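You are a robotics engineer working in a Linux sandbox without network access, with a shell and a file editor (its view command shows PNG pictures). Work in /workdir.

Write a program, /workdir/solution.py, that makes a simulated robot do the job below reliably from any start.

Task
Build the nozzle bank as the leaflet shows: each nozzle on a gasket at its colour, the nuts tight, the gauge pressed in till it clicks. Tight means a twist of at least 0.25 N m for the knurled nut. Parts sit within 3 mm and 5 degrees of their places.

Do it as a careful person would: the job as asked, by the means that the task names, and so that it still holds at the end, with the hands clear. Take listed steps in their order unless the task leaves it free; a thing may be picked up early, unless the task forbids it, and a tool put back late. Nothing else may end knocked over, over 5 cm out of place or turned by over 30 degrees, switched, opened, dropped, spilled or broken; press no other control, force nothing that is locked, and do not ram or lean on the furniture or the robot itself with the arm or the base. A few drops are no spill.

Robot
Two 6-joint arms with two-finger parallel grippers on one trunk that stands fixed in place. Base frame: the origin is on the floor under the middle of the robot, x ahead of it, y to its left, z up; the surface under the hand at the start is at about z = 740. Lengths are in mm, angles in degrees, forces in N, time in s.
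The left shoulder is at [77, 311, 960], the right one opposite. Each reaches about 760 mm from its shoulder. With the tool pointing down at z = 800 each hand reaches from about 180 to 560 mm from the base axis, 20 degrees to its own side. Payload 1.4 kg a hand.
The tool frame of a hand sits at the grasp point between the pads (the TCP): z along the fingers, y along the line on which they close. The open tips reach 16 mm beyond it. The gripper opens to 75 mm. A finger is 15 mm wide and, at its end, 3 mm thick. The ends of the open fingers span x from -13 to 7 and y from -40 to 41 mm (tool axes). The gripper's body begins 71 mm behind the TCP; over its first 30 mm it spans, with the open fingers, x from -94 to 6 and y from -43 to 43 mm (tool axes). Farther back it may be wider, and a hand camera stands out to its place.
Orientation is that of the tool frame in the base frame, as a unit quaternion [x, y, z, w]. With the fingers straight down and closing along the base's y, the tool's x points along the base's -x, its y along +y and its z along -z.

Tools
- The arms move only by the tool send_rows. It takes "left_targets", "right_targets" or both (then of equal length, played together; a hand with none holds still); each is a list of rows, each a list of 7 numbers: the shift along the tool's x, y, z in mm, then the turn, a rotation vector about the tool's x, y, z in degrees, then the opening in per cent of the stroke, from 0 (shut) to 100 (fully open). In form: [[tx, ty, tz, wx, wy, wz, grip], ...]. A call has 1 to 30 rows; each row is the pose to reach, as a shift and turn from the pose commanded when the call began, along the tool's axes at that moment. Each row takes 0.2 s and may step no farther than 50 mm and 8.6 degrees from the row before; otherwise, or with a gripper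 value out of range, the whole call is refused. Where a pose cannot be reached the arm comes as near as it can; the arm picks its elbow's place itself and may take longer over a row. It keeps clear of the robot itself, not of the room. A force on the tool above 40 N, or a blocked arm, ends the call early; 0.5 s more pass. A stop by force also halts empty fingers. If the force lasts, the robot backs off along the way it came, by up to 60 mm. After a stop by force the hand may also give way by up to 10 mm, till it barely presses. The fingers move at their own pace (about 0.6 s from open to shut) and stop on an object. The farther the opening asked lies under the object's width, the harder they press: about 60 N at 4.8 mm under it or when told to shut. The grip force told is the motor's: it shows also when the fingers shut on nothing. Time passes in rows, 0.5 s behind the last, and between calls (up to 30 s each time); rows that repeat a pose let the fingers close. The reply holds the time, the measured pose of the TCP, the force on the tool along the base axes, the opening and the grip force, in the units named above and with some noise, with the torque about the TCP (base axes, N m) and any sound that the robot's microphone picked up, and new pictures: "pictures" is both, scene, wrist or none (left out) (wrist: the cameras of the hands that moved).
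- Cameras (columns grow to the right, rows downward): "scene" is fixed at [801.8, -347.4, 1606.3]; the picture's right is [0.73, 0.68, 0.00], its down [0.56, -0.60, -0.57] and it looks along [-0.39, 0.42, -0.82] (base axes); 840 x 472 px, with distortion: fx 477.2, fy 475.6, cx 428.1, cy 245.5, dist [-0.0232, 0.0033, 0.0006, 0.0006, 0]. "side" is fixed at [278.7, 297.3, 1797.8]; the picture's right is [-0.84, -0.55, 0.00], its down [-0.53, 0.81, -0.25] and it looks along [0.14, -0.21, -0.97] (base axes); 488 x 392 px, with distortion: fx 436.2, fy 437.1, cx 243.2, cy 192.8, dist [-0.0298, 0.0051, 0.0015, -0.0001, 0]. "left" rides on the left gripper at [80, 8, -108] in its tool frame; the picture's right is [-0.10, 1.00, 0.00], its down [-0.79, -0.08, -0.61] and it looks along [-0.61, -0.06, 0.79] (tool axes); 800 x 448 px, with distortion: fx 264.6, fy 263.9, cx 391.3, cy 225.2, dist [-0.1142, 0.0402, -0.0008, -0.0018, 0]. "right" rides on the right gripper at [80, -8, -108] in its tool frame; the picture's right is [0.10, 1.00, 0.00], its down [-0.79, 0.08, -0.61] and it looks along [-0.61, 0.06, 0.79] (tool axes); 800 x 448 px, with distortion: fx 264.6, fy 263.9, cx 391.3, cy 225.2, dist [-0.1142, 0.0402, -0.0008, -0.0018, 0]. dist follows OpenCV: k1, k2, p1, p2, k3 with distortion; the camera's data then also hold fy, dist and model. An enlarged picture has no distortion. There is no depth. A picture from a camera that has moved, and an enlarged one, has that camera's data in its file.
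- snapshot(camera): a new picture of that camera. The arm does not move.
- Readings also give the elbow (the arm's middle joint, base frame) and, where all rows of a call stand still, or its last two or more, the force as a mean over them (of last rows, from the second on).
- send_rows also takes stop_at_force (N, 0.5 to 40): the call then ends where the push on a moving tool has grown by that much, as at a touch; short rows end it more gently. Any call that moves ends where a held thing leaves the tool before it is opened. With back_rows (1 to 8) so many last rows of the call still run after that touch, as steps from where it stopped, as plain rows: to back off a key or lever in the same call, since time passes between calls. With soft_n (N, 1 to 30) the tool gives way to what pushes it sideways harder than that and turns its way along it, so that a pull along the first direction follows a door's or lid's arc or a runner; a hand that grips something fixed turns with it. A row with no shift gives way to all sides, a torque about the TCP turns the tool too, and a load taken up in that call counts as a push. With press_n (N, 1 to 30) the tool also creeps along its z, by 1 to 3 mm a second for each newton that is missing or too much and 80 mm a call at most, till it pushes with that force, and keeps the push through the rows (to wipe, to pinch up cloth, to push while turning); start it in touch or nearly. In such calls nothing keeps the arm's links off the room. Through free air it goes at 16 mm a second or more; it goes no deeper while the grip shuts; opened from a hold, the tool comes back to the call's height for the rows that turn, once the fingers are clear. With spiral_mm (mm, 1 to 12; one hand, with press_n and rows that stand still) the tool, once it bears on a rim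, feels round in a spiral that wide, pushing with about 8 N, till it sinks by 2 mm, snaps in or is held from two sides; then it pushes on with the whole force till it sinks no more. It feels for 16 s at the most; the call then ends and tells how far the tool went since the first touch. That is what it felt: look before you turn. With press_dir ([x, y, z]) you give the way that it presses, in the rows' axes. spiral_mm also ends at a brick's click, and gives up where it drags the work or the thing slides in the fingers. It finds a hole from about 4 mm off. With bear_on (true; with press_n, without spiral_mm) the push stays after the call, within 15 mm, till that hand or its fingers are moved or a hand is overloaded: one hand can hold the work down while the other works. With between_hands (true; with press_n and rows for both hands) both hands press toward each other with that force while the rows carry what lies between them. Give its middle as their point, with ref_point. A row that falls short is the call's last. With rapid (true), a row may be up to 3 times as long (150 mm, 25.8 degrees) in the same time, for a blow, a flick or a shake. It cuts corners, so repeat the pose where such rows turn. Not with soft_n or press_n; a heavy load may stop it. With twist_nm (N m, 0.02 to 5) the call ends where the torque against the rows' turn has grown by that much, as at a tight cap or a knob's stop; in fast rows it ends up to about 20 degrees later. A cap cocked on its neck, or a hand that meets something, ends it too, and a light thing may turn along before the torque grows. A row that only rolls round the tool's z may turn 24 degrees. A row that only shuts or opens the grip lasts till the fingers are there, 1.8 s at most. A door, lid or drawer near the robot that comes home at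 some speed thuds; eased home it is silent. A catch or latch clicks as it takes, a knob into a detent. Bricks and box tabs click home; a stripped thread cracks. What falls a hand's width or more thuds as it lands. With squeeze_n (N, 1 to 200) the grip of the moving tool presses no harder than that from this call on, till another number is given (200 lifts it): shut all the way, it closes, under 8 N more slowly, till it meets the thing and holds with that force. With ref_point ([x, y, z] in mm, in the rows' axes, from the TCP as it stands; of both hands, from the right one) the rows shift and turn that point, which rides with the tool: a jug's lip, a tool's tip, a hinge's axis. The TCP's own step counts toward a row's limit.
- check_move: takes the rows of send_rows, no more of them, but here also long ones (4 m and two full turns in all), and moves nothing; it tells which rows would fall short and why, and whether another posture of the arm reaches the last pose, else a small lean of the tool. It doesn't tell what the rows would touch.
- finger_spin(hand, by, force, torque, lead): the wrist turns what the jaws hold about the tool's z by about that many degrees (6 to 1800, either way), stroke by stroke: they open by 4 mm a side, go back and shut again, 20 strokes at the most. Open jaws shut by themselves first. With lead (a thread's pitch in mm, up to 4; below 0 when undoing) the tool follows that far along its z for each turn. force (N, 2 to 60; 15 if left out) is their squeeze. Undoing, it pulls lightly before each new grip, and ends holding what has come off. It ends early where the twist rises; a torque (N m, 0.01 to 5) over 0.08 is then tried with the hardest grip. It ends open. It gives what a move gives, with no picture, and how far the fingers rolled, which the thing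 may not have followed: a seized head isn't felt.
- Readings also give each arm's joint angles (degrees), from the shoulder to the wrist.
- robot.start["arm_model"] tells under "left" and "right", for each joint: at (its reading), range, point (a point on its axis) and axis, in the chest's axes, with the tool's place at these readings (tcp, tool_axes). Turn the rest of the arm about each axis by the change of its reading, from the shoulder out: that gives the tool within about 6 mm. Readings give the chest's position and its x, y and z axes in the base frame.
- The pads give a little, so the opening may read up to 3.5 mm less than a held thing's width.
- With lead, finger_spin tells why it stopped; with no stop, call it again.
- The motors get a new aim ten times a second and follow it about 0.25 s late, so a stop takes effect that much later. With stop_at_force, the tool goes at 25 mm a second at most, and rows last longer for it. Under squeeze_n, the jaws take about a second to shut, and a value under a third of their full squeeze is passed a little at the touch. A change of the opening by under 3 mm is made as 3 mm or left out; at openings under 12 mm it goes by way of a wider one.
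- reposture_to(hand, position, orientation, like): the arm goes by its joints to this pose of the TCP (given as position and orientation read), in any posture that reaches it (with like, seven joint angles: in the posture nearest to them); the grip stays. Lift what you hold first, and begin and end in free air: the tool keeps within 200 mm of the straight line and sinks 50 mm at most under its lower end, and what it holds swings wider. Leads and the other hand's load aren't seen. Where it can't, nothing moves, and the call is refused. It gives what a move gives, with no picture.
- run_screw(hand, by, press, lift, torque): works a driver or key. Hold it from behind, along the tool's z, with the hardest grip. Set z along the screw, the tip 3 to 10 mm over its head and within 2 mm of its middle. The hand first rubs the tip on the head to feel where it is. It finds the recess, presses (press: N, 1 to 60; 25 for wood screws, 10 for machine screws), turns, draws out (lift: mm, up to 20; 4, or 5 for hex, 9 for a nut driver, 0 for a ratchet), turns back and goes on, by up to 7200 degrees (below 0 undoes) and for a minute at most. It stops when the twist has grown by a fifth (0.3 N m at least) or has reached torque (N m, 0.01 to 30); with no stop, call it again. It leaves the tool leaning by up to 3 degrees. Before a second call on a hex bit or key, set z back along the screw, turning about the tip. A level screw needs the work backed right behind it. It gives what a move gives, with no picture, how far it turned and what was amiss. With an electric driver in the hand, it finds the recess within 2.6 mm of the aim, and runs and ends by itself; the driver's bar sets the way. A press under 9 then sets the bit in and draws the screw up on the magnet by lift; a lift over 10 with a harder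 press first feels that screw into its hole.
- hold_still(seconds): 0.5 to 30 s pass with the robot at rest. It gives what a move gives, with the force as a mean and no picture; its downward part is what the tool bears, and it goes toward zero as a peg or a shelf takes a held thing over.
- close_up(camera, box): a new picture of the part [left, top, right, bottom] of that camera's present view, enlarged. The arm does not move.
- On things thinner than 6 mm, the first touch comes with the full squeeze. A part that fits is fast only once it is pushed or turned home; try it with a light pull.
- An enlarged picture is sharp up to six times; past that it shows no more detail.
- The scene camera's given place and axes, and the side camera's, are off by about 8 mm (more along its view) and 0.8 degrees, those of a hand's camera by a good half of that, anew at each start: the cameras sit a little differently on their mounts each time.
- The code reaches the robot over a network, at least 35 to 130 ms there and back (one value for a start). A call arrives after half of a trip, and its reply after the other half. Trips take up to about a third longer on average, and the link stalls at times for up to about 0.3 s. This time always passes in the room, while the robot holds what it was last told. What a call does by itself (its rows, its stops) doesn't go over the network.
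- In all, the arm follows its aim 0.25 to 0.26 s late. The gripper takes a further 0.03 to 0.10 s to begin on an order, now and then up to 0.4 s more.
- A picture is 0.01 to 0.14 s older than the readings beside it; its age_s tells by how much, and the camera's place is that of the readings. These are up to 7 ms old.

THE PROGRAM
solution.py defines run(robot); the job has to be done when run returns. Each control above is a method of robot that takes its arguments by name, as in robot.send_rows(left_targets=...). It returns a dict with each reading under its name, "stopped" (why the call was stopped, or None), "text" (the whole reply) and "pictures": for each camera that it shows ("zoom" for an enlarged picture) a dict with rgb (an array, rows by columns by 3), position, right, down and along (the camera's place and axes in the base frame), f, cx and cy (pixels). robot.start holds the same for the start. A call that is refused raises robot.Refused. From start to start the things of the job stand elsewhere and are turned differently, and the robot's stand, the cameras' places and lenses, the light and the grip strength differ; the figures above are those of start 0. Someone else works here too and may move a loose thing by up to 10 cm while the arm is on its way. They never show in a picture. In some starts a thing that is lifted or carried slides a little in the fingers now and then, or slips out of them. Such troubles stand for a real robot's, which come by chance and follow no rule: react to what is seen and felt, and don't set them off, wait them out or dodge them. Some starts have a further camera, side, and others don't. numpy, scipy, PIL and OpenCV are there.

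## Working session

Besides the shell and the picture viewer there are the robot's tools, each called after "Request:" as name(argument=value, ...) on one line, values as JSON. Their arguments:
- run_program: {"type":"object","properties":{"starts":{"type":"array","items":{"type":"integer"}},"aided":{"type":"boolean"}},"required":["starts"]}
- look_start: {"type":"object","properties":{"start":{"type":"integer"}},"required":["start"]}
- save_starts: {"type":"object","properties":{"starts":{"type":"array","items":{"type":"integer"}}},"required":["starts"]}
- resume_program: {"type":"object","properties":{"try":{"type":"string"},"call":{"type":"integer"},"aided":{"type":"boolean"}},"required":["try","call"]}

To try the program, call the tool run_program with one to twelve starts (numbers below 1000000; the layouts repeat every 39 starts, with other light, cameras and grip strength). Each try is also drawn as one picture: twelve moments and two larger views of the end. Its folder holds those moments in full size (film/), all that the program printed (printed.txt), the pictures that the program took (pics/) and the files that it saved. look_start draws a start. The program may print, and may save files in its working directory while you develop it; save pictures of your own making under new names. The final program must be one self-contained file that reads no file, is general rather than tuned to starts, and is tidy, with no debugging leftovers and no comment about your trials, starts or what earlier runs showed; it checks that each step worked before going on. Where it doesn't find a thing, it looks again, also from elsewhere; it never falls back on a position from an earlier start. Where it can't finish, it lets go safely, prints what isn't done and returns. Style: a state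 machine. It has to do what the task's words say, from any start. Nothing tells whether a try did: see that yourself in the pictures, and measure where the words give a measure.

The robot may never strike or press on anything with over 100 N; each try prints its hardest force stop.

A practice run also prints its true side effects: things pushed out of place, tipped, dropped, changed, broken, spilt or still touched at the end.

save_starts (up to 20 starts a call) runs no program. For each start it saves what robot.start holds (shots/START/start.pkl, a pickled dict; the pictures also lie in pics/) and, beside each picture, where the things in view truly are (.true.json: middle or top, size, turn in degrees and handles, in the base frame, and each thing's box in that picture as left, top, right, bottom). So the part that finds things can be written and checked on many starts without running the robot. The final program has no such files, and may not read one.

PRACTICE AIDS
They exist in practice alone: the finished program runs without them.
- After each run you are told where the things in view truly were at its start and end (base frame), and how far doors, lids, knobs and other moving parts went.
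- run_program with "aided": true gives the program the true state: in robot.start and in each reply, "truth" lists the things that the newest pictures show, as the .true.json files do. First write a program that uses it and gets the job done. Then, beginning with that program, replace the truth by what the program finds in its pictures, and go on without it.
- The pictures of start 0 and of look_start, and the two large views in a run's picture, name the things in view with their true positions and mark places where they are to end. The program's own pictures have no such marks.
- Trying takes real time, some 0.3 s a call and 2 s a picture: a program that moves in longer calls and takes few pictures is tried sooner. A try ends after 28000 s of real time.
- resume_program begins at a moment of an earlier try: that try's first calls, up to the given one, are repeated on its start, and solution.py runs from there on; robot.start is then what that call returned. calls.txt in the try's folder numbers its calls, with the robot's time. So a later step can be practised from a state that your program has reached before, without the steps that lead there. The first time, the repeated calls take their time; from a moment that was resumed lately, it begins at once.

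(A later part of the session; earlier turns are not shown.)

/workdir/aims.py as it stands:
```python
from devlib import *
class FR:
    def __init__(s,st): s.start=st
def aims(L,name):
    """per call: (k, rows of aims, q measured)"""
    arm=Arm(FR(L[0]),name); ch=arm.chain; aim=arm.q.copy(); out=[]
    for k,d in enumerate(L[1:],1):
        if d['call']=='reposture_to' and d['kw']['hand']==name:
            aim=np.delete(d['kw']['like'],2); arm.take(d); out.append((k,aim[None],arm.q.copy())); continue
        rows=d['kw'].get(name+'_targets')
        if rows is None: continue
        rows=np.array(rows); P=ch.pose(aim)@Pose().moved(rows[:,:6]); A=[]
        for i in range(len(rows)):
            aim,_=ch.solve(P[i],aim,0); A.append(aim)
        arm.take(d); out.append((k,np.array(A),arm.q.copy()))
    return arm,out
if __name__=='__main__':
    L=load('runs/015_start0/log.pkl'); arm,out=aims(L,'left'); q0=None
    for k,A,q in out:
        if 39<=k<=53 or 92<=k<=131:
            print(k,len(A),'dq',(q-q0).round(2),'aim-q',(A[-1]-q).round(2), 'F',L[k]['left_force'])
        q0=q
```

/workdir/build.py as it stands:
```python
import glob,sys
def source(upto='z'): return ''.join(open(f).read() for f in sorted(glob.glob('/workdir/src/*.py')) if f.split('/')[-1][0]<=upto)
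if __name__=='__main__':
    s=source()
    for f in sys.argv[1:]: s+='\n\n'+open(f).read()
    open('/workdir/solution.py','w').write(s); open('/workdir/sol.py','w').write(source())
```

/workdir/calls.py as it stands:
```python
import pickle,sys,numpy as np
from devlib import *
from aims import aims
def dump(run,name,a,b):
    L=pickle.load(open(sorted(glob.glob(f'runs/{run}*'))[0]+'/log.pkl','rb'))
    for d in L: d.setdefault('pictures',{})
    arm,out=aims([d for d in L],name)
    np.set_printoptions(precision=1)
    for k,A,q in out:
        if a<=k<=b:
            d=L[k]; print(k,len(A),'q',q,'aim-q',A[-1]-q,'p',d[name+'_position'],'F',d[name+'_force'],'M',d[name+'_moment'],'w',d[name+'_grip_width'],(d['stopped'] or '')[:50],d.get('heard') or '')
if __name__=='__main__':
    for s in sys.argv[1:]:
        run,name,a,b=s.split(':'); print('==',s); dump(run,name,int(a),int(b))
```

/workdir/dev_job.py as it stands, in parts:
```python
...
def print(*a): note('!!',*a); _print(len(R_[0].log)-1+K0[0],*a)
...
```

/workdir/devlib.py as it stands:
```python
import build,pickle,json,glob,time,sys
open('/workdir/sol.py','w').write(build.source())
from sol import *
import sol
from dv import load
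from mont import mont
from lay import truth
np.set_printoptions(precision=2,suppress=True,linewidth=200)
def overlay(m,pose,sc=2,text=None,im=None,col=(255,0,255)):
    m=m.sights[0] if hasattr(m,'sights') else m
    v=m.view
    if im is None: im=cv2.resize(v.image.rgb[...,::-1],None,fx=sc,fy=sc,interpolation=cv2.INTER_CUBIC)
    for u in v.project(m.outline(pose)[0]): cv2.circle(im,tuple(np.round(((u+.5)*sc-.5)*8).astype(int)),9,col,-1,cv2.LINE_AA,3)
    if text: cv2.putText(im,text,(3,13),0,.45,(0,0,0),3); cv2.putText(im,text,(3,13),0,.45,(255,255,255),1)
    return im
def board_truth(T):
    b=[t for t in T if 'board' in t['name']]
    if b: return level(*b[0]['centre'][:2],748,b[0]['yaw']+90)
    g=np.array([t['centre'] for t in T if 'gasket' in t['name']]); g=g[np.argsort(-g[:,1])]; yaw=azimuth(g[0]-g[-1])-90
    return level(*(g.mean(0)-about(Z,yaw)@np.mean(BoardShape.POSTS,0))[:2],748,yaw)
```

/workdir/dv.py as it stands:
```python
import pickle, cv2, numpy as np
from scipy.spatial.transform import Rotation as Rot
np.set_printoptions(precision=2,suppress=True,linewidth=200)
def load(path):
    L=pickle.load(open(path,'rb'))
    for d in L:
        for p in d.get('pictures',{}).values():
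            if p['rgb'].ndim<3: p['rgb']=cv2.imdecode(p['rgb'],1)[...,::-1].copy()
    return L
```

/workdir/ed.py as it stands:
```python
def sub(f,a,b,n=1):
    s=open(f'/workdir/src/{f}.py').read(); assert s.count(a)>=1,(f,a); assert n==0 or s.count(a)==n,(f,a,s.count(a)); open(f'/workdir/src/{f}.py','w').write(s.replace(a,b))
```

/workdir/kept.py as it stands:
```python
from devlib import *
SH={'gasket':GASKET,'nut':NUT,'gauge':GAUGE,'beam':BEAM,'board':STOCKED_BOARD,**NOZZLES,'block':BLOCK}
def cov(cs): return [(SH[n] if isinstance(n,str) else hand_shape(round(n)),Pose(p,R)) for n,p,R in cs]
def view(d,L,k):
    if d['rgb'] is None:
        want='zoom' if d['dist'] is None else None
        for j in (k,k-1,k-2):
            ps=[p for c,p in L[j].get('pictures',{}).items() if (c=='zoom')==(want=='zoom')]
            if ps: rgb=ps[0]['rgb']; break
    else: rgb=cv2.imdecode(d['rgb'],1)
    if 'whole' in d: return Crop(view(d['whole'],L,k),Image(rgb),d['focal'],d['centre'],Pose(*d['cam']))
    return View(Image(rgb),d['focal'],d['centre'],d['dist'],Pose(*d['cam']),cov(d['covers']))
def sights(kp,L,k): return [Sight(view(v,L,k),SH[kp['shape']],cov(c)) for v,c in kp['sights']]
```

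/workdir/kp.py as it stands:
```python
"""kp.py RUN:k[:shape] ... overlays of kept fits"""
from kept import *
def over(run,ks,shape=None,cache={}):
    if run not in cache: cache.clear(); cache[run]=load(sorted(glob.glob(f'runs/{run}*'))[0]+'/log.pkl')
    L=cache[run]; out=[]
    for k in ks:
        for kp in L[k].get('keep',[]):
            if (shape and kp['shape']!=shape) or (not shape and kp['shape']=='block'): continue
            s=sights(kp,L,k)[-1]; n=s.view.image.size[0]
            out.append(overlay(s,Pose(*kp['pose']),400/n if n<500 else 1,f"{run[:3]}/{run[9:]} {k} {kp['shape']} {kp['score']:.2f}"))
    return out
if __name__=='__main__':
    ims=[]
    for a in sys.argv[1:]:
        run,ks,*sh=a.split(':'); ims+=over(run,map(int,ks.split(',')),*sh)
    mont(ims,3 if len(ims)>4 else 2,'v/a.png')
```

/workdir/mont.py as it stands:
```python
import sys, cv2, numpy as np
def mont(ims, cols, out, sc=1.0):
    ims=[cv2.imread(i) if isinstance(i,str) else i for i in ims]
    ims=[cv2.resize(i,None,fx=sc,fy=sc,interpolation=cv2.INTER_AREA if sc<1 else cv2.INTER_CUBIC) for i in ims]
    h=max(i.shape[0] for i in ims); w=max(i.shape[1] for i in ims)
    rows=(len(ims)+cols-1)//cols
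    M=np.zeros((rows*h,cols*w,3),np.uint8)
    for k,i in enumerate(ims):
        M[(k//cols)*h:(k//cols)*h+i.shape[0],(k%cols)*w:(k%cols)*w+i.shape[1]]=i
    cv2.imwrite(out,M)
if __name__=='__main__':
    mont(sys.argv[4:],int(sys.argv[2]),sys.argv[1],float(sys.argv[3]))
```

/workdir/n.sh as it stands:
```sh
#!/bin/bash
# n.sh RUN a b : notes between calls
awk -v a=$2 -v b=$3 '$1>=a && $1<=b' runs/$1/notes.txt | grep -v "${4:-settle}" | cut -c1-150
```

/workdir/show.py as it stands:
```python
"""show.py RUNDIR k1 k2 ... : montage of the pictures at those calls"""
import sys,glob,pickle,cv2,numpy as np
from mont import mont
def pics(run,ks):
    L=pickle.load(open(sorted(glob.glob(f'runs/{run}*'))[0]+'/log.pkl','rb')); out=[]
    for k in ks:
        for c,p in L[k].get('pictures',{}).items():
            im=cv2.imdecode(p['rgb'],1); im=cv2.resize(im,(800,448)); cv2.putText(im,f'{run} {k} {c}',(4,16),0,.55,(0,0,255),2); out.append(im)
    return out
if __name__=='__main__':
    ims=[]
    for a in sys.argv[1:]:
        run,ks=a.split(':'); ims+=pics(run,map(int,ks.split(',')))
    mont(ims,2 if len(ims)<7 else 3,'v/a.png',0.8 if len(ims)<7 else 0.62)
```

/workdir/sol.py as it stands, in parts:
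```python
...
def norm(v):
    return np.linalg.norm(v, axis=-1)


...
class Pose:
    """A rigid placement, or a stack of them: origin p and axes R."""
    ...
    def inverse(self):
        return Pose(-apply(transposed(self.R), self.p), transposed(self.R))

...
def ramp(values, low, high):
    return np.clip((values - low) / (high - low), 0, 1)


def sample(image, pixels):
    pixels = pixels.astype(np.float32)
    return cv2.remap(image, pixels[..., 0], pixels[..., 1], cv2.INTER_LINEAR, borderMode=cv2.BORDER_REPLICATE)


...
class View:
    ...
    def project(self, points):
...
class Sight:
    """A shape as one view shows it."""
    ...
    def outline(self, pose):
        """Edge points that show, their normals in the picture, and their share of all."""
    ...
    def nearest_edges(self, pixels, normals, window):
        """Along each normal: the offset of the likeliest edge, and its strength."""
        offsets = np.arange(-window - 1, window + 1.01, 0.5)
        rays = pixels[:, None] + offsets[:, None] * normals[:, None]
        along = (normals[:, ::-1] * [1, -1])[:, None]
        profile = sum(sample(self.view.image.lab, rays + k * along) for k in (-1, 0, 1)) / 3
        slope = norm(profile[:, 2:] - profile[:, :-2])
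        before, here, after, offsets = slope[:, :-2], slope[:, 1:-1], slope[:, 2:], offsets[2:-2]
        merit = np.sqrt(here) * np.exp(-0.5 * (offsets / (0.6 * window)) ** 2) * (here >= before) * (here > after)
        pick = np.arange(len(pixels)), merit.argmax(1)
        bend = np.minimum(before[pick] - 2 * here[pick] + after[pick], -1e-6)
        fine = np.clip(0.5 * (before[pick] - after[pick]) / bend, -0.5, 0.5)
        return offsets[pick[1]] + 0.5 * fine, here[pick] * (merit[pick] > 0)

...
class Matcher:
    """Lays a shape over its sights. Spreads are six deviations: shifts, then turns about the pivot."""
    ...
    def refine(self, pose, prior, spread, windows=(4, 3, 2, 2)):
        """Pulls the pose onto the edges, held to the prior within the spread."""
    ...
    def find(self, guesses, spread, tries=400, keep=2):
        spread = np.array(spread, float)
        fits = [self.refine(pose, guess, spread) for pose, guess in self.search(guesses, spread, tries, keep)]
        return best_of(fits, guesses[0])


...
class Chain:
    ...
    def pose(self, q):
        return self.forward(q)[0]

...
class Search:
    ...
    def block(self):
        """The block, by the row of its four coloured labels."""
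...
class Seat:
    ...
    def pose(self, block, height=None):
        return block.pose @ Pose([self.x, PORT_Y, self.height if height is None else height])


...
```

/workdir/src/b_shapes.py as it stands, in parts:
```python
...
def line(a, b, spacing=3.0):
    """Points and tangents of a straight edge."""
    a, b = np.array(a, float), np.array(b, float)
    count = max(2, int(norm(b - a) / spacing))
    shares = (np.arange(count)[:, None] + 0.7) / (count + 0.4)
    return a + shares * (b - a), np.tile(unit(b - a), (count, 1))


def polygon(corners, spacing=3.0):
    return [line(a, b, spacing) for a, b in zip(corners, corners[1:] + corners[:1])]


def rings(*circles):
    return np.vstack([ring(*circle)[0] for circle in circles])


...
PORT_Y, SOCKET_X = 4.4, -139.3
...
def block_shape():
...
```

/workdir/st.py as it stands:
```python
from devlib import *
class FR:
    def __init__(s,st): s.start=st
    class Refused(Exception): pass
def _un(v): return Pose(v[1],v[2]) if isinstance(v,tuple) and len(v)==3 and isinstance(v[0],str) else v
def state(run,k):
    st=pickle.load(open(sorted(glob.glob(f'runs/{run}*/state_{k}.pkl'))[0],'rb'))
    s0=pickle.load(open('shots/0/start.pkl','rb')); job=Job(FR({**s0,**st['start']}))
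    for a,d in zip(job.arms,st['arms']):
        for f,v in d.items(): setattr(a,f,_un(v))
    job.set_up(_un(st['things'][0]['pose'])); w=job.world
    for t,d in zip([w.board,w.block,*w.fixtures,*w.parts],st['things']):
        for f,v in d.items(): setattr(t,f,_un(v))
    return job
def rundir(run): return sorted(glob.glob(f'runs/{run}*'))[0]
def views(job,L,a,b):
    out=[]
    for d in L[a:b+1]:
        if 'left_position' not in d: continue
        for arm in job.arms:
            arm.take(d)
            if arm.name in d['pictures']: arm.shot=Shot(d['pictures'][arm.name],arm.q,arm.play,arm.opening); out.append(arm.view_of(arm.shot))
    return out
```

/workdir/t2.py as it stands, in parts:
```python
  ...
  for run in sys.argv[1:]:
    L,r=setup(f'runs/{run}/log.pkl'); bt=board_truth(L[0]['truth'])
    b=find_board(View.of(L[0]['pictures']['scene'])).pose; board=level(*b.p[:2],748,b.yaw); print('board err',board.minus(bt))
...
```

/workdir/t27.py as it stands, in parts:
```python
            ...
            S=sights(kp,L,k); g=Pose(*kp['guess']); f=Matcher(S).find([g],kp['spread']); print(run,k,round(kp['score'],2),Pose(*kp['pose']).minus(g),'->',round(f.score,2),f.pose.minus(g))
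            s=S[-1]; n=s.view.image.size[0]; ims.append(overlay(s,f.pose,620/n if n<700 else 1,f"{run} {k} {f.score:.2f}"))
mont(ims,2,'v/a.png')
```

```bash
cd /workdir && python3 kp.py 021_start2:755,772,837,904:gauge 021_start4:760,826:gauge && cp v/a.png v/b.png && python3 calls.py 021_start4:left:758:771 021_start11:left:78:100
```

```text
== 021_start4:left:758:771
759 27 q [ 46.2  61.5  47.   52.4  83.2 -20.1] aim-q [-0.   1.1 -1.1 -0.1 -0.  -0.2] p [433.0, -95.1, 824.4] F [-10.3, 11.3, 1.0] M [-0.03, 0.01, -0.01] w 53.5  
760 1 q [ 46.1  61.5  46.9  52.4  83.2 -20.2] aim-q [ 0.   1.1 -1.  -0.1 -0.  -0.2] p [433.8, -94.9, 824.9] F [-4.4, 4.7, -0.8] M [0.04, 0.04, 0.04] w 53.5  
761 6 q [ 46.5  68.5  38.4  53.1  83.1 -19.9] aim-q [ 0.3  1.4 -0.9  0.2  0.5  0.4] p [442.7, -109.9, 802.5] F [-1.1, 2.1, 0.7] M [0.0, 0.03, -0.07] w 53.5  
762 5 q [ 46.3  68.7  40.1  51.9  83.1 -19.9] aim-q [ 0.5  0.9  0.  -0.2  0.6  0.4] p [441.4, -106.7, 792.7] F [-1.1, 2.3, 2.1] M [0.02, 0.0, -0.04] w 53.5  
763 5 q [ 46.6  68.2  40.9  51.5  83.2 -19.9] aim-q [ 0.4  1.2 -0.2  0.   0.6  0.4] p [439.6, -107.9, 793.7] F [-0.5, 1.9, 1.1] M [-0.01, 0.09, -0.11] w 53.5  
764 5 q [ 46.7  68.5  41.1  51.6  83.3 -19.7] aim-q [ 0.3  1.  -0.1 -0.1  0.4  0.2] p [437.6, -107.1, 790.3] F [-1.4, 2.8, 1.7] M [-0.01, 0.02, -0.07] w 53.5  
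765 6 q [ 47.   72.5  37.1  52.5  83.3 -19.8] aim-q [ 0.3  1.2 -0.9  0.3  0.3  0.2] p [437.0, -110.7, 772.2] F [-3.1, 5.1, 0.4] M [-0.02, 0.04, -0.04] w 53.5  
766 7 q [ 46.6  68.4  41.3  51.6  83.3 -19.9] aim-q [ 0.4  1.  -0.3 -0.1  0.5  0.4] p [437.4, -105.8, 789.4] F [-5.1, 6.5, 0.8] M [-0.03, 0.01, -0.05] w 53.5  
767 5 q [ 46.5  68.5  40.9  51.8  83.1 -19.9] aim-q [ 0.4  1.2 -0.6  0.1  0.6  0.4] p [438.5, -106.2, 791.0] F [-4.1, 5.1, -0.2] M [-0.03, 0.05, -0.06] w 53.5  
768 6 q [ 47.1  72.2  36.9  53.1  83.3 -19.9] aim-q [ 0.2  1.7 -1.3  0.   0.5  0.5] p [436.2, -110.6, 775.4] F [-5.3, 4.7, 0.8] M [0.06, 0.07, -0.02] w 53.5  
769 3 q [ 47.1  71.9  36.   53.   82.3 -19.4] aim-q [ 0.1  2.  -0.4  0.1  1.6 -0. ] p [436.6, -117.2, 782.8] F [0.1, 0.6, 3.6] M [0.01, 0.16, -0.05] w 14.8  
770 3 q [ 47.2  72.1  35.8  53.1  82.7 -19.4] aim-q [ 0.1  1.8 -0.2  0.   1.1  0. ] p [437.5, -116.6, 782.4] F [-1.5, 2.6, 2.3] M [-0.01, 0.12, -0.05] w 53.8  
771 9 q [ 47.1  70.9  37.7  54.8  82.8 -19.4] aim-q [-0.  -1.1 -0.7  1.   1.  -0.2] p [429.9, -107.1, 782.8] F [3.0, -4.4, -1.4] M [-0.1, -0.01, 0.0] w 53.8  
== 021_start11:left:78:100
78 5 q [12.6 45.1 81.1 22.2 92.6  8.1] aim-q [ 0.   1.1 -0.4 -0.5 -0.   0.2] p [576.5, 186.3, 822.3] F [-1.6, 1.4, 1.6] M [0.03, 0.06, -0.02] w 45.4  
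79 5 q [12.6 45.  81.8 21.9 92.7  8.3] aim-q [ 0.   1.2 -0.8 -0.3 -0.1  0. ] p [574.3, 186.7, 820.4] F [-5.7, 1.5, 2.3] M [-0.03, 0.07, -0.01] w 45.4  
80 5 q [12.6 47.7 79.5 21.7 92.6  8.3] aim-q [ 0.1  1.3 -0.4 -0.7 -0.2  0.1] p [580.7, 184.5, 808.7] F [-6.6, 2.3, 1.5] M [0.03, 0.07, -0.03] w 45.4  
81 3 q [12.6 47.8 79.5 21.6 92.8  8.2] aim-q [ 0.2  1.2 -0.4 -0.6 -0.4  0.2] p [581.4, 185.8, 808.5] F [-5.6, 1.0, 2.1] M [0.12, 0.09, 0.02] w 31.3  
82 16 q [12.6 47.8 78.2 25.4 93.2  8.2] aim-q [ 0.3 -8.9 -5.5 -7.4 -0.1  0.5] p [574.1, 188.3, 810.5] F [-2.7, 0.6, -3.1] M [-0.18, 0.27, -0.14] w 31.1 stopped in row 16 (left hand): the arm was blocked 
83 11 q [12.6 47.8 78.3 24.8 93.   8. ] aim-q [ 0.7 -8.2 -5.1 -7.4  0.4  0.9] p [575.3, 187.4, 810.0] F [4.4, 0.5, -1.5] M [-0.36, 0.06, -0.16] w 31.3  
84 3 q [12.6 47.8 78.3 24.5 93.   8. ] aim-q [ 0.7 -8.3 -5.1 -7.   0.3  0.9] p [576.8, 187.1, 810.6] F [3.4, 0.7, -1.4] M [0.01, 0.1, -0.06] w 45.4  
85 9 q [13.3 39.4 83.2 26.5 93.1  8.3] aim-q [ 0.6 -9.9 -1.4 -7.5  0.6  0.8] p [559.3, 184.2, 854.1] F [6.0, -1.2, -0.3] M [-0.06, -0.06, -0.1] w 45.4  
86 1 q [13.3 39.4 83.2 26.5 93.1  8.3] aim-q [ 0.6 -9.9 -1.4 -7.5  0.6  0.8] p [559.2, 184.2, 854.1] F [5.0, -1.1, -1.9] M [-0.07, -0.09, -0.09] w 45.4  
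87 9 q [13.4 36.  83.  31.1 93.1  8.3] aim-q [  0.6 -10.8  -0.5  -8.5   0.7   0.9] p [547.3, 186.2, 877.2] F [0.6, 0.3, -2.5] M [-0.05, -0.04, -0.06] w 45.4  
88 1 q [13.6 36.1 83.3 30.9 93.1  8.4] aim-q [ 0.2  0.1  0.5 -0.1  0.2  0.2] p [546.1, 184.7, 874.7] F [7.1, -1.5, 1.8] M [0.02, 0.12, -0.02] w 45.4  
89 2 q [12.8 38.6 87.4 23.8 92.8  9.3] aim-q [-0.3  0.8  0.3 -0.4 -0.4  0.4] p [549.0, 190.1, 840.7] F [-1.5, -0.8, 1.7] M [0.06, 0.06, 0.0] w 45.4  
90 1 q [12.8 38.6 87.4 23.8 92.8  9.3] aim-q [-0.3  0.8  0.3 -0.4 -0.4  0.4] p [549.0, 190.1, 840.7] F [-0.5, -1.0, 1.8] M [0.07, 0.05, -0.03] w 45.4  
91 6 q [12.2 43.8 84.  21.2 92.9  8.9] aim-q [-0.   1.  -0.9 -0.3 -0.2 -0.2] p [568.5, 191.7, 819.7] F [-7.8, 2.1, 0.4] M [0.07, 0.03, 0.02] w 45.4  
92 5 q [12.3 43.8 83.6 21.4 92.6  8.8] aim-q [ 0.   1.1 -0.8 -0.4  0.2 -0. ] p [569.3, 190.0, 821.4] F [-3.7, 0.5, 0.5] M [0.0, 0.12, -0.02] w 45.4  
93 5 q [12.5 46.4 81.9 20.7 92.7  8.9] aim-q [ 0.2  1.3 -0.8 -0.7  0.2 -0.1] p [574.6, 187.1, 808.6] F [-5.6, 1.9, 0.6] M [0.04, 0.1, -0.04] w 45.4  
94 3 q [12.4 46.7 81.3 21.  92.9  8.8] aim-q [ 0.3  0.9 -0.2 -1.   0.   0. ] p [576.4, 187.7, 808.6] F [-6.0, 2.4, 2.2] M [-0.24, -0.11, -0.07] w 31.3  
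95 16 q [12.4 37.3 73.3 18.6 93.5  8.7] aim-q [ 0.4  0.6  0.5 -0.6 -0.4  0.5] p [636.1, 176.7, 954.1] F [-0.5, -0.4, 0.1] M [0.04, 0.0, -0.01] w 0.0 stopped in row 15 (left hand): the held thing left 
96 3 q [12.5 37.3 73.3 18.6 93.6  8.7] aim-q [ 0.3  0.6  0.5 -0.6 -0.4  0.5] p [636.0, 176.3, 954.1] F [0.5, -0.7, -0.5] M [0.0, 0.04, -0.02] w 45.9  
97 9 q [12.5 37.3 73.4 18.6 93.6  8.7] aim-q [ 0.3  0.4  0.5 -0.4 -0.4  0.5] p [635.8, 176.4, 953.8] F [0.1, -0.3, -0.9] M [-0.04, -0.01, -0.01] w 45.9  
98 1 q [12.6 37.3 73.4 18.5 93.6  8.7] aim-q [ 0.3  0.2 -0.   0.1  0.1  0.2] p [635.6, 175.5, 953.1] F [-2.3, 1.4, 0.0] M [0.01, -0.04, -0.05] w 45.9  
99 9 q [12.6 37.3 73.4 18.5 93.6  8.7] aim-q [ 0.3 -0.1 -0.   0.4  0.1  0.2] p [635.6, 175.4, 953.2] F [-1.6, 0.1, -0.6] M [-0.02, -0.02, -0.05] w 75.1  
100 1 q [12.7 37.3 73.5 18.5 93.6  8.7] aim-q [ 0.2  0.3 -0.1  0.1  0.1  0.2] p [635.2, 174.5, 952.9] F [0.4, -0.2, 0.9] M [-0.02, 0.0, -0.02] w 75.1  
```

View /workdir/v/b.png

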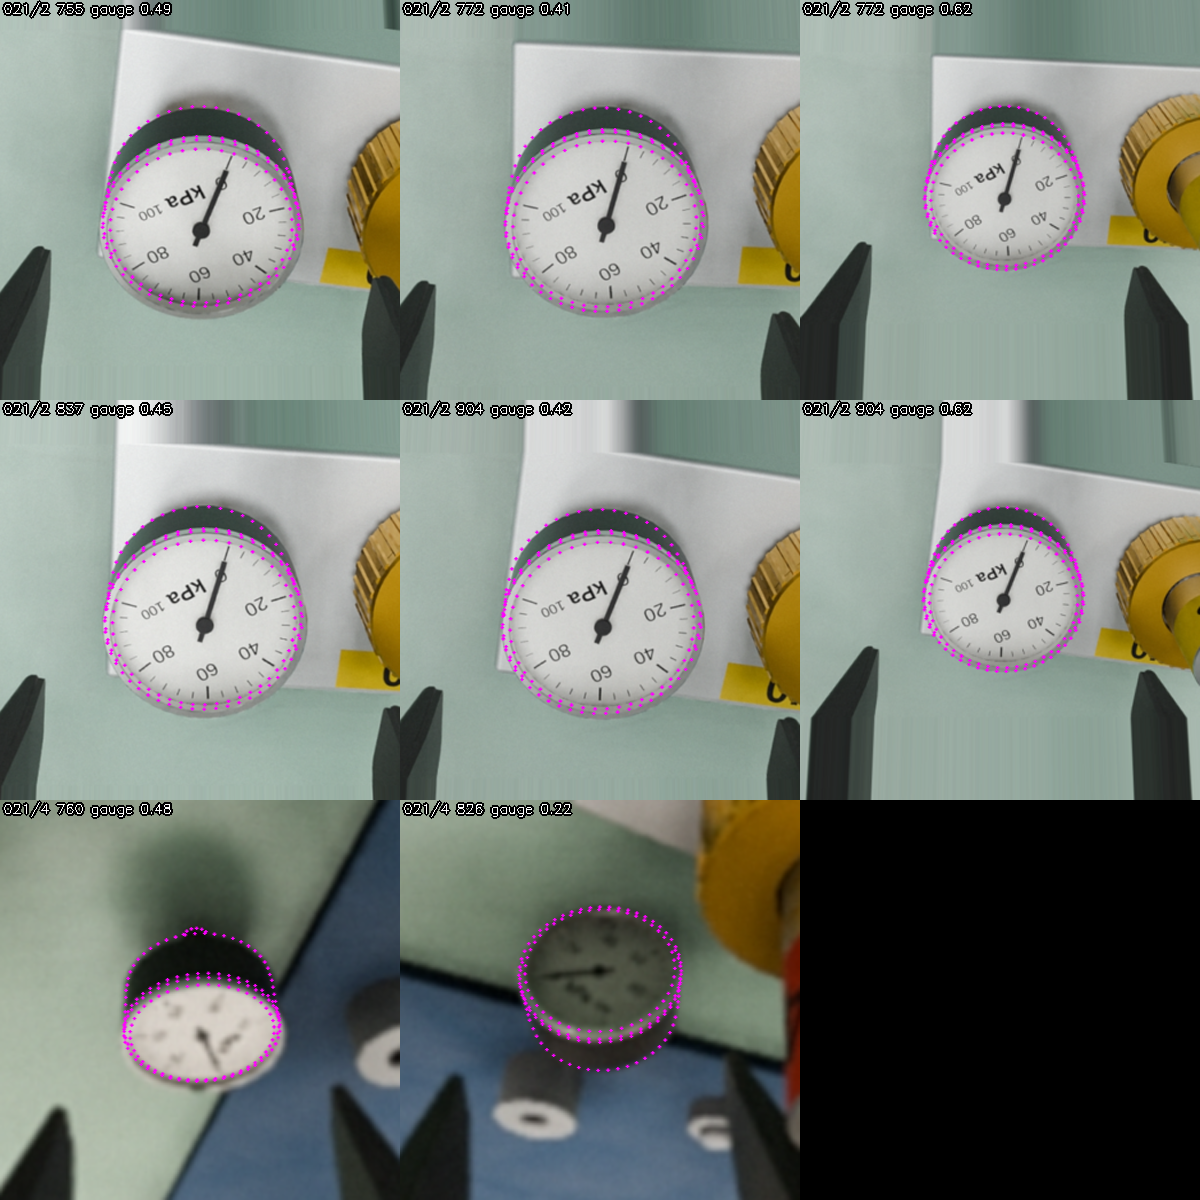

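```bash
cd /workdir && cat > t28.py <<'E'
import sys,pickle,numpy as np
from st import rundir
run,name=sys.argv[1:3]
L=pickle.load(open(rundir(run)+'/log.pkl','rb')); last={}
for k,d in enumerate(L):
    t=d.get('truth')
    if not t: continue
    items=[]
    if isinstance(t,dict):
        for c,v in t.items(): items+= v if isinstance(v,list) else v.get('things',[])
    else: items=t
    for it in items:
        if name in it.get('name',''):
            s={a:b for a,b in it.items() if a not in('box','boxes','box_px','in')}
            p=np.array(it.get('middle') or it.get('top'))
            if it['name'] not in last or np.abs(p-last[it['name']]).max()>1.5: print(k,str(s)[:200])
            last[it['name']]=p
E
python3 t28.py 021_start4 gauge | head -30; grep -n "gauge" runs/021_start4/notes.txt | head -30; python3 show.py 021_start4:760,826
```

```text
0 {'name': 'vacuum gauge', 'centre': [438.0, -118.0, 759.0], 'size': [41.0, 41.0, 38.0], 'yaw': 79.0, 'tilt': 0, 'foot_top_z': [740.0, 778.0]}
372:758 PICK gauge
373:760   fit gauge 0.48 1.00 [ 0.8 -2.6 -2.7 -0.6 -0.1  0. ]
376:768   round left gauge 24 [-3.4  3.5  2.4]
378:769 !! Setback: the gauge is not in the fingers
379:769 RECOVER gauge
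385:809 INSPECT gauge
406:823 PICK gauge
407:826   fit gauge 0.22 1.00 [-1.8 -0.5 -0.7 -0.6  1.8 -1.4]
408:826 !! Setback: the gauge is not where it was
409:826 RECOVER gauge
415:863 INSPECT gauge
436:877 PICK gauge
437:880   fit gauge 0.22 1.00 [-0.9  0.  -0.5 -0.6  1.8 -1.5]
438:880 !! Setback: the gauge is not where it was
439:880 RECOVER gauge
444:919   missing ['gauge'] [9, 9]
445:919 INSPECT gauge
467:937   fit gauge 0.09 1.00 [ 0.6 -0.7 -3.2 -2.  -1.5  0. ]
468:937   sits gauge gauge False False
469:937   fit gauge 0.13 1.00 [  0.3   0.3 -13.2  24.4 -18.2  -0.1]
470:937 !! Setback: no gauge has been found
471:937 RECOVER gauge
472:939 FINISH gauge
473:940 !! Not done: press in the gauge at the gauge portTraceback (most recent call last):
  File "/workdir/t28.py", line 16, in <module>
    if it['name'] not in last or np.abs(p-last[it['name']]).max()>1.5: print(k,str(s)[:200])
                                        ~^~~~~~~~~~~~~~~~~
TypeError: unsupported operand type(s) for -: 'NoneType' and 'NoneType'
```

View /workdir/v/a.png

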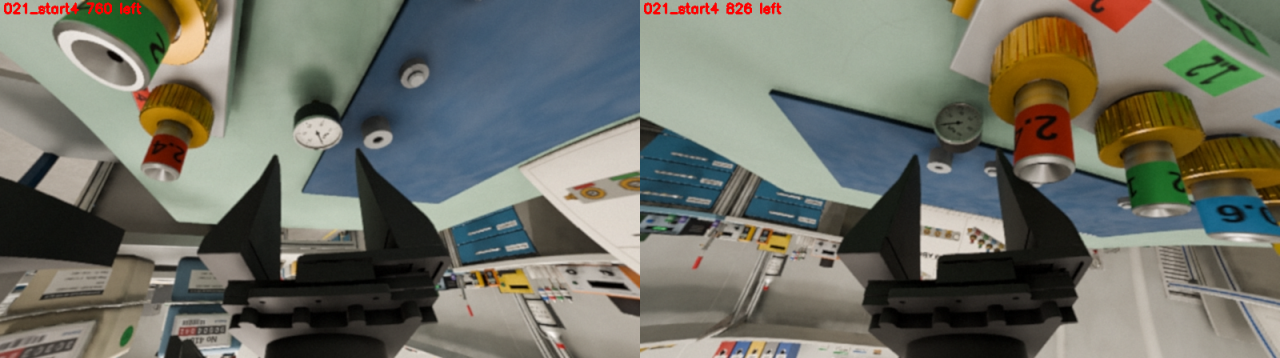

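```bash
cd /workdir && sed -i "s/it.get('middle') or it.get('top')/it.get('centre')/" t28.py && python3 t28.py 021_start4 gauge | head -30; ./n.sh 021_start4 758 770 zzz; python3 - <<'E'
import pickle,glob,json
for s in range(29):
    for f in glob.glob(f'shots/{s}/pics/*scene*.true.json'):
        t=json.load(open(f)); t=t if isinstance(t,list) else t.get('things',t)
        for it in t:
            if 'gauge' in it['name']: print(s,it['name'],it['centre'],it.get('tilt'),it.get('foot_top_z'),end=' | ')
    print()
E
```

```text
0 {'name': 'vacuum gauge', 'centre': [438.0, -118.0, 759.0], 'size': [41.0, 41.0, 38.0], 'yaw': 79.0, 'tilt': 0, 'foot_top_z': [740.0, 778.0]}
766 {'name': 'vacuum gauge', 'centre': [425.0, -117.0, 754.0], 'size': [41.0, 41.0, 38.0], 'yaw': 77.0, 'tilt': 53, 'foot_top_z': [726.0, 782.0]}
769 {'name': 'vacuum gauge', 'centre': [441.0, -117.0, 760.0], 'size': [41.0, 41.0, 38.0], 'yaw': 109.0, 'tilt': 89, 'foot_top_z': [733.0, 788.0]}
758   fit block 0.80 0.44 [ 0.1 -0.2  0.5 -0.1 -0.1 -0.2]
758   fit nut 0.54 0.83 [ 0.2 -0.2 -2.8  0.  -1.5  0. ]
758   sits nut red True True
758   fit red 0.59 0.67 [ 0.3  0.1  0.5  0.8 -0.9 -0. ]
758   sits red nozzle red True False
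758 PICK gauge
760   fit gauge 0.48 1.00 [ 0.8 -2.6 -2.7 -0.6 -0.1  0. ]
764   settle [ 0.8  0.8  0.4  0.3  0.2 -0.2]
767   settle [-0.1 -0.1 -0.4  0.3  0.1 -0.1]
768   round left gauge 24 [-3.4  3.5  2.4]
769   shut 14.8 55.4
769 !! Setback: the gauge is not in the fingers
769 RECOVER gauge
0 vacuum gauge [353.0, -153.0, 759.0] 0 [740.0, 778.0] | 
1 vacuum gauge [403.0, -225.0, 773.0] 0 [754.0, 792.0] | 
2 vacuum gauge [359.0, -154.0, 759.0] 0 [740.0, 778.0] | 
3 vacuum gauge [299.0, -124.0, 759.0] 0 [740.0, 778.0] | 
4 vacuum gauge [438.0, -118.0, 759.0] 0 [740.0, 778.0] | 
5 vacuum gauge [430.0, -160.0, 767.0] 0 [748.0, 786.0] | 
6 vacuum gauge [308.0, -130.0, 759.0] 0 [740.0, 778.0] | 
7 vacuum gauge [349.0, -159.0, 759.0] 0 [740.0, 778.0] | 
8 vacuum gauge [416.0, -117.0, 759.0] 20 [734.0, 784.0] | 
9 vacuum gauge [405.0, -129.0, 759.0] 0 [740.0, 778.0] | 
10 vacuum gauge [317.0, -143.0, 759.0] 0 [740.0, 778.0] | 
11 vacuum gauge [503.0, -75.0, 773.0] 0 [754.0, 792.0] | 
12 vacuum gauge [380.0, -178.0, 767.0] 0 [748.0, 786.0] | 
13 vacuum gauge [303.0, -114.0, 759.0] 0 [740.0, 778.0] | 
14 vacuum gauge [480.0, -110.0, 767.0] 0 [748.0, 786.0] | 
15 vacuum gauge [354.0, -160.0, 759.0] 0 [740.0, 778.0] | 
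16 vacuum gauge [354.0, -132.0, 759.0] 0 [740.0, 778.0] | 
17 vacuum gauge [524.0, -188.0, 767.0] 0 [748.0, 786.0] | 
18 vacuum gauge [503.0, -25.0, 773.0] 0 [754.0, 792.0] | 
19 vacuum gauge [403.0, -125.0, 773.0] 0 [754.0, 792.0] | 
20 vacuum gauge [443.0, -117.0, 759.0] 0 [740.0, 778.0] | 
21 vacuum gauge [341.0, -128.0, 759.0] 0 [740.0, 778.0] | 
22 vacuum gauge [385.0, -133.0, 759.0] 0 [740.0, 778.0] | 
23 vacuum gauge [503.0, -25.0, 773.0] 0 [754.0, 792.0] | 
24 vacuum gauge [361.0, -124.0, 759.0] 0 [740.0, 778.0] | 
25 vacuum gauge [335.0, -164.0, 759.0] 0 [740.0, 778.0] | 
26 vacuum gauge [481.0, -148.0, 767.0] 0 [748.0, 786.0] | 
27 vacuum gauge [360.0, -175.0, 759.0] 0 [740.0, 778.0] | 
28 vacuum gauge [503.0, -125.0, 773.0] 0 [754.0, 792.0] | 
```

```bash
cd /workdir && cat kept.py devlib.py | head -60; cat > t29.py <<'E'
from kept import *
from st import *
job=state('021_start4',758); w=job.world
L=load(rundir('021_start4')+'/log.pkl')
for it in L[0]['truth']:
    if 'board' in it['name'] or 'gauge' in it['name'] or 'mat' in it['name'] or 'block' in it['name']: print({a:b for a,b in it.items() if a in('name','centre','yaw','size')})
print('board',w.board.pose.p,w.board.pose.yaw,'gauge',w.gauge.pose.p,w.gauge.pose.tilt,'local',w.board.pose.inverse()(w.gauge.pose.p),'block',w.block.pose.p,w.block.pose.yaw)
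for kp in L[760]['keep']: print(kp['pose'][0],kp['guess'][0],kp['spread'])
for it in L[758]['truth']:
    if 'block' in it['name']: print(it)
E
python3 t29.py
```

```text
from devlib import *
SH={'gasket':GASKET,'nut':NUT,'gauge':GAUGE,'beam':BEAM,'board':STOCKED_BOARD,**NOZZLES,'block':BLOCK}
def cov(cs): return [(SH[n] if isinstance(n,str) else hand_shape(round(n)),Pose(p,R)) for n,p,R in cs]
def view(d,L,k):
    if d['rgb'] is None:
        want='zoom' if d['dist'] is None else None
        for j in (k,k-1,k-2):
            ps=[p for c,p in L[j].get('pictures',{}).items() if (c=='zoom')==(want=='zoom')]
            if ps: rgb=ps[0]['rgb']; break
    else: rgb=cv2.imdecode(d['rgb'],1)
    if 'whole' in d: return Crop(view(d['whole'],L,k),Image(rgb),d['focal'],d['centre'],Pose(*d['cam']))
    return View(Image(rgb),d['focal'],d['centre'],d['dist'],Pose(*d['cam']),cov(d['covers']))
def sights(kp,L,k): return [Sight(view(v,L,k),SH[kp['shape']],cov(c)) for v,c in kp['sights']]
import build,pickle,json,glob,time,sys
open('/workdir/sol.py','w').write(build.source())
from sol import *
import sol
from dv import load
from mont import mont
from lay import truth
np.set_printoptions(precision=2,suppress=True,linewidth=200)
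def overlay(m,pose,sc=2,text=None,im=None,col=(255,0,255)):
    m=m.sights[0] if hasattr(m,'sights') else m
    v=m.view
    if im is None: im=cv2.resize(v.image.rgb[...,::-1],None,fx=sc,fy=sc,interpolation=cv2.INTER_CUBIC)
    for u in v.project(m.outline(pose)[0]): cv2.circle(im,tuple(np.round(((u+.5)*sc-.5)*8).astype(int)),9,col,-1,cv2.LINE_AA,3)
    if text: cv2.putText(im,text,(3,13),0,.45,(0,0,0),3); cv2.putText(im,text,(3,13),0,.45,(255,255,255),1)
    return im
def board_truth(T):
    b=[t for t in T if 'board' in t['name']]
    if b: return level(*b[0]['centre'][:2],748,b[0]['yaw']+90)
    g=np.array([t['centre'] for t in T if 'gasket' in t['name']]); g=g[np.argsort(-g[:,1])]; yaw=azimuth(g[0]-g[-1])-90
    return level(*(g.mean(0)-about(Z,yaw)@np.mean(BoardShape.POSTS,0))[:2],748,yaw)
{'name': 'manifold block', 'centre': [661.0, 78.0, 778.0], 'size': [347.0, 64.0, 60.0], 'yaw': -84.0}
{'name': 'vacuum gauge', 'centre': [438.0, -118.0, 759.0], 'size': [41.0, 41.0, 38.0], 'yaw': 79.0}
{'name': 'nozzle bank board', 'centre': [618.0, 55.0, 754.0], 'size': [720.0, 300.0, 28.0], 'yaw': -90.0}
board [605.03  37.45 748.  ] -0.5983454770583938 gauge [ 423.1  -134.94  740.  ] 0.00011459665254114654 local [-180.12 -174.29   -8.  ] block [332.96   3.51 740.5 ] -97.22766479929538
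[ 423.91 -137.59  737.29] [ 423.1  -134.94  740.  ] [4, 4, 0.875, 1.5, 1.5, np.int64(0)]
{'name': 'manifold block', 'centre': [346.0, 8.0, 770.0], 'size': [347.0, 64.0, 60.0], 'yaw': -97.0, 'tilt': 0, 'foot_top_z': [740.0, 800.0]}
```

```bash
cd /workdir && cat > t30.py <<'E'
"""collect block sights from runs into a pickle"""
from kept import *
from st import rundir
import random
random.seed(0); out=[]
for run in ['021_start0','021_start1/','021_start2/','021_start4','021_start13','021_start17','021_start20']:
    d=sorted(glob.glob(f'runs/{run}*'.replace('/*','')))[0] if run.endswith('/') else rundir(run)
    L=load(d+'/log.pkl'); ks=[(k,kp) for k,x in enumerate(L) for kp in x.get('keep',[]) if kp['shape']=='block' and len(kp['sights'])<=2 and kp['score']>0.6]
    for k,kp in random.sample(ks,8):
        S=sights(kp,L,k); out.append((run,k,[(s.view,s.covers) for s in S],Pose(*kp['pose'])))
    del L
def model(hx,hy,top,bot,bottom=True):
    b=block_shape(); e=b.fixed_edges[8:]
    new=[edge for z in ([bot,top] if bottom else [top]) for edge in polygon([(-hx,-hy,z),(hx,-hy,z),(hx,hy,z),(-hx,hy,z)],4)]
    b.fixed_edges=new+e; return b
# residuals per outer edge with the pose from the other edges
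old=block_shape(); old.fixed_edges=old.fixed_edges[8:]
res={k:[] for k in range(8)}
for run,k,V,pose in out:
    f=Matcher([Sight(v,old,c) for v,c in V]).refine(pose,pose,np.array([2,2,1.5,.25,.25,1]))
    for j in range(8):
        one=block_shape(); one.fixed_edges=[one.fixed_edges[j]]; one.silhouettes=lambda eye:[]
        for v,c in V:
            s=Sight(v,one,c)
            try: pts,nor,_=s.outline(f.pose)
            except Exception: continue
            if len(pts)<6: continue
            px=v.project(pts); off,st=s.nearest_edges(px,nor,3)
            outw=f.pose.R@[[0,-1,0],[1,0,0],[0,1,0],[-1,0,0]][j%4]
            sl=((v.project(pts+0.01*outw)-px)*nor).sum(1)/0.01
            ok=(abs(sl)>0.5)
            facing=(v.camera.p-pts.mean(0))@outw>0
            if ok.sum()>4: res[j].append((facing,np.median(off[ok]/sl[ok]),np.median(st[ok]),np.median(abs(sl[ok]))))
for j in range(8):
    for fc in (True,False):
        r=np.array([x[1:] for x in res[j] if x[0]==fc])
        if len(r): print('bottom' if j<4 else 'top',['-y','+x','+y','-x'][j%4],'facing' if fc else 'away',len(r),'off',np.percentile(r[:,0],[25,50,75]),'strength',np.percentile(r[:,1],[25,50,75]),'px/mm',np.median(r[:,2]).round(1))
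E
time python3 t30.py
```

```text
bottom -y facing 43 off [-1.36 -1.05 -0.2 ] strength [1.67 4.1  6.45] px/mm 1.3
bottom +x facing 2 off [-0.07  0.01  0.09] strength [1.52 1.61 1.7 ] px/mm 1.4
bottom +y facing 24 off [-0.42 -0.08  0.1 ] strength [1.13 1.69 3.3 ] px/mm 1.3
top -y facing 54 off [-0.76 -0.53 -0.14] strength [ 7.39  9.55 11.27] px/mm 1.5
top -y away 29 off [-2.08 -1.71  0.05] strength [2.12 5.37 6.32] px/mm 1.2
top +x facing 3 off [0.21 0.65 0.85] strength [ 9.01 10.01 10.41] px/mm 1.6
top +x away 49 off [-1.13 -0.73 -0.34] strength [4.68 7.23 9.41] px/mm 1.3
top +y facing 28 off [-0.28 -0.14  0.32] strength [ 8.73  9.84 10.75] px/mm 1.4
top +y away 74 off [-1.06 -0.75 -0.44] strength [5.03 6.27 7.92] px/mm 1.2
top -x away 48 off [-1.7  -1.23 -0.97] strength [3.17 5.26 6.48] px/mm 1.2/workdir/sol.py:516: RuntimeWarning: Mean of empty slice.
  return points, along[:, ::-1] * [1, -1], shown.mean()
numpy/_core/_methods.py:144: RuntimeWarning: invalid value encountered in scalar divide
  ret = ret.dtype.type(ret / rcount)

real	0m31.839s
user	0m23.824s
sys	0m1.598s
```

```bash
cd /workdir && python3 - <<'E'
from ed import sub
sub('b_shapes','''    edges = [edge for z in (0.2, 35.8) for edge in
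             polygon([(-162.3, -31.8, z), (162.3, -31.8, z), (162.3, 31.8, z), (-162.3, 31.8, z)], 4)]
''','''    edges = polygon([(-161.2, -31, 35.8), (161.7, -31, 35.8), (161.7, 31.2, 35.8), (-161.2, 31.2, 35.8)], 4)
    edges += [line((-160, y, 0.9), (160, y, 0.9), 10) for y in (-31.8, 31.8)]
''')
sub('b_shapes','''{"pale": rings((38, 9), (38, 15)), "dark"''','''{"pale": rings((38, 7)), "grey": rings((38, 15)), "dark"''')
sub('c_vision','''"pale", "dark")''','''"pale", "grey", "dark")''')
sub('c_vision','''                "dark": ramp(light, 28, 16)}''','''                "grey": ramp(light, 16, 26) * ramp(np.hypot(red, blue), 0.4, 0.28),
                "dark": ramp(light, 28, 16)}''')
E
cat > t31.py <<'E'
"""re-run the kept block + sits fits with the present models"""
from kept import *
from st import rundir
import re
rows=[]
for run in sys.argv[1:]:
    d=f'runs/{run}'; L=load(d+'/log.pkl')
    notes=[l.split() for l in open(d+'/notes.txt') if ' sits ' in l]
    for k in sorted({int(n[0]) for n in notes}):
        kps=L[k].get('keep',[]); bl=[kp for kp in kps if kp['shape']=='block']
        if not bl: continue
        kb=bl[-1]; g=Pose(*kb['guess']); f=Matcher(sights(kb,L,k)).find([g],kb['spread']); old=Pose(*kb['pose'])
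        T=L[k].get('truth') or L[k-1].get('truth')
        for kp in kps:
            if kp['shape']=='block' or kp['spread'][0]>0.2: continue
            move=f.pose@old.inverse(); guess=move@Pose(*kp['guess']); S=sights(kp,L,k)
            S=[Sight(s.view,s.shape,[(sh,move@p) for sh,p in s.covers]) for s in S]
            r=[Matcher(S).find([guess],[xy,xy,3,1.5,1.5,0]) for xy in (0.15,0.6)]
            loc=f.pose.inverse()(guess.p)
            print(run,k,kp['shape'],f"blk {kb['score']:.2f}>{f.score:.2f} old {kp['score']:.2f}",*[f"| {x.score:.2f} {norm((guess.inverse()@x.pose).p[:2]):.1f} z {(guess.inverse()@x.pose).p[2]:.1f} t {(guess.inverse()@x.pose).tilt:.0f}" for x in r],flush=True)
E
(python3 t31.py 021_start1 021_start2 021_start0 > v/s1.txt 2>&1 &  python3 t31.py 021_start4 021_start17 021_start20 021_start13 > v/s2.txt 2>&1; wait); wc -l v/s1.txt v/s2.txt; cat v/s1.txt v/s2.txt | awk '$9<0.47 || $10>1.2' | head -50; cat v/s1.txt v/s2.txt | grep gauge
```

```text
  149 v/s1.txt
  156 v/s2.txt
  305 total
021_start1 359 yellow blk 0.75>0.72 old 0.46 | 0.46 1.0 z 0.7 t 3 | 0.57 1.1 z 1.6 t 0
021_start1 764 red blk 0.54>0.51 old 0.26 | 0.42 0.5 z 0.2 t 1 | 0.43 0.6 z -0.1 t 1
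021_start1 764 gasket blk 0.54>0.51 old 0.04 | 0.05 0.1 z 0.2 t 2 | 0.05 0.2 z -0.1 t 2
021_start2 322 red blk 0.73>0.66 old 0.39 | 0.46 0.6 z 0.5 t 2 | 0.57 1.0 z 1.5 t 1
021_start4 169 gasket blk 0.70>0.68 old 0.23 | 0.18 0.1 z -2.6 t 5 | 0.33 1.5 z 0.6 t 4
021_start4 937 gauge blk 0.72>0.66 old 0.09 | 0.09 0.5 z 2.7 t 1 | 0.10 0.3 z -0.7 t 1
021_start2 755 gauge blk 0.66>0.63 old 0.49 | 0.55 0.1 z 4.4 t 0 | 0.64 1.5 z 5.6 t 1
021_start2 772 gauge blk 0.59>0.60 old 0.41 | 0.47 1.0 z 4.3 t 2 | 0.62 2.0 z 6.9 t 1
021_start2 837 gauge blk 0.52>0.56 old 0.45 | 0.52 0.8 z 5.2 t 2 | 0.62 1.9 z 6.7 t 1
021_start2 904 gauge blk 0.59>0.57 old 0.42 | 0.50 0.1 z 5.7 t 1 | 0.60 1.6 z 6.2 t 1
021_start0 637 gauge blk 0.75>0.71 old 0.52 | 0.52 0.8 z 0.8 t 2 | 0.53 1.2 z 1.4 t 2
021_start0 655 gauge blk 0.79>0.73 old 0.56 | 0.55 0.9 z 3.4 t 2 | 0.64 1.8 z 5.2 t 1
021_start4 937 gauge blk 0.72>0.66 old 0.09 | 0.09 0.5 z 2.7 t 1 | 0.10 0.3 z -0.7 t 1
021_start17 819 gauge blk 0.82>0.73 old 0.52 | 0.58 0.8 z 2.0 t 1 | 0.63 1.1 z 3.6 t 1
021_start17 837 gauge blk 0.74>0.65 old 0.51 | 0.61 0.3 z 3.0 t 1 | 0.66 1.1 z 3.6 t 1
021_start20 777 gauge blk 0.69>0.62 old 0.54 | 0.57 0.3 z 4.5 t 0 | 0.68 1.7 z 6.3 t 2
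021_start20 794 gauge blk 0.70>0.64 old 0.50 | 0.51 0.3 z 4.6 t 0 | 0.62 1.6 z 6.3 t 1
```

```bash
cd /workdir && cat > t32.py <<'E'
from kept import *
ims=[]; data=[]
for run,ks in (('021_start2',(755,772)),('021_start0',(637,655)),('021_start17',(819,837)),('021_start20',(777,794))):
    L=load(f'runs/{run}/log.pkl')
    for k in ks:
        kps=L[k]['keep']; kb=[kp for kp in kps if kp['shape']=='block'][-1]; f=Matcher(sights(kb,L,k)).find([Pose(*kb['guess'])],kb['spread'])
        kp=[kp for kp in kps if kp['shape']=='gauge'][0]; s=sights(kp,L,k)[0]; pose=f.pose@Pose([SOCKET_X,PORT_Y,38])
        data.append((s.view,pose))
        if len(ims)<6: ims.append(overlay(s,pose,480/s.view.image.size[0],f'{run} {k}'))
    del L
mont(ims,3,'v/a.png'); pickle.dump(data,open('v/gauge.pkl','wb'))
E
python3 t32.py
```

```text
(no output)
```

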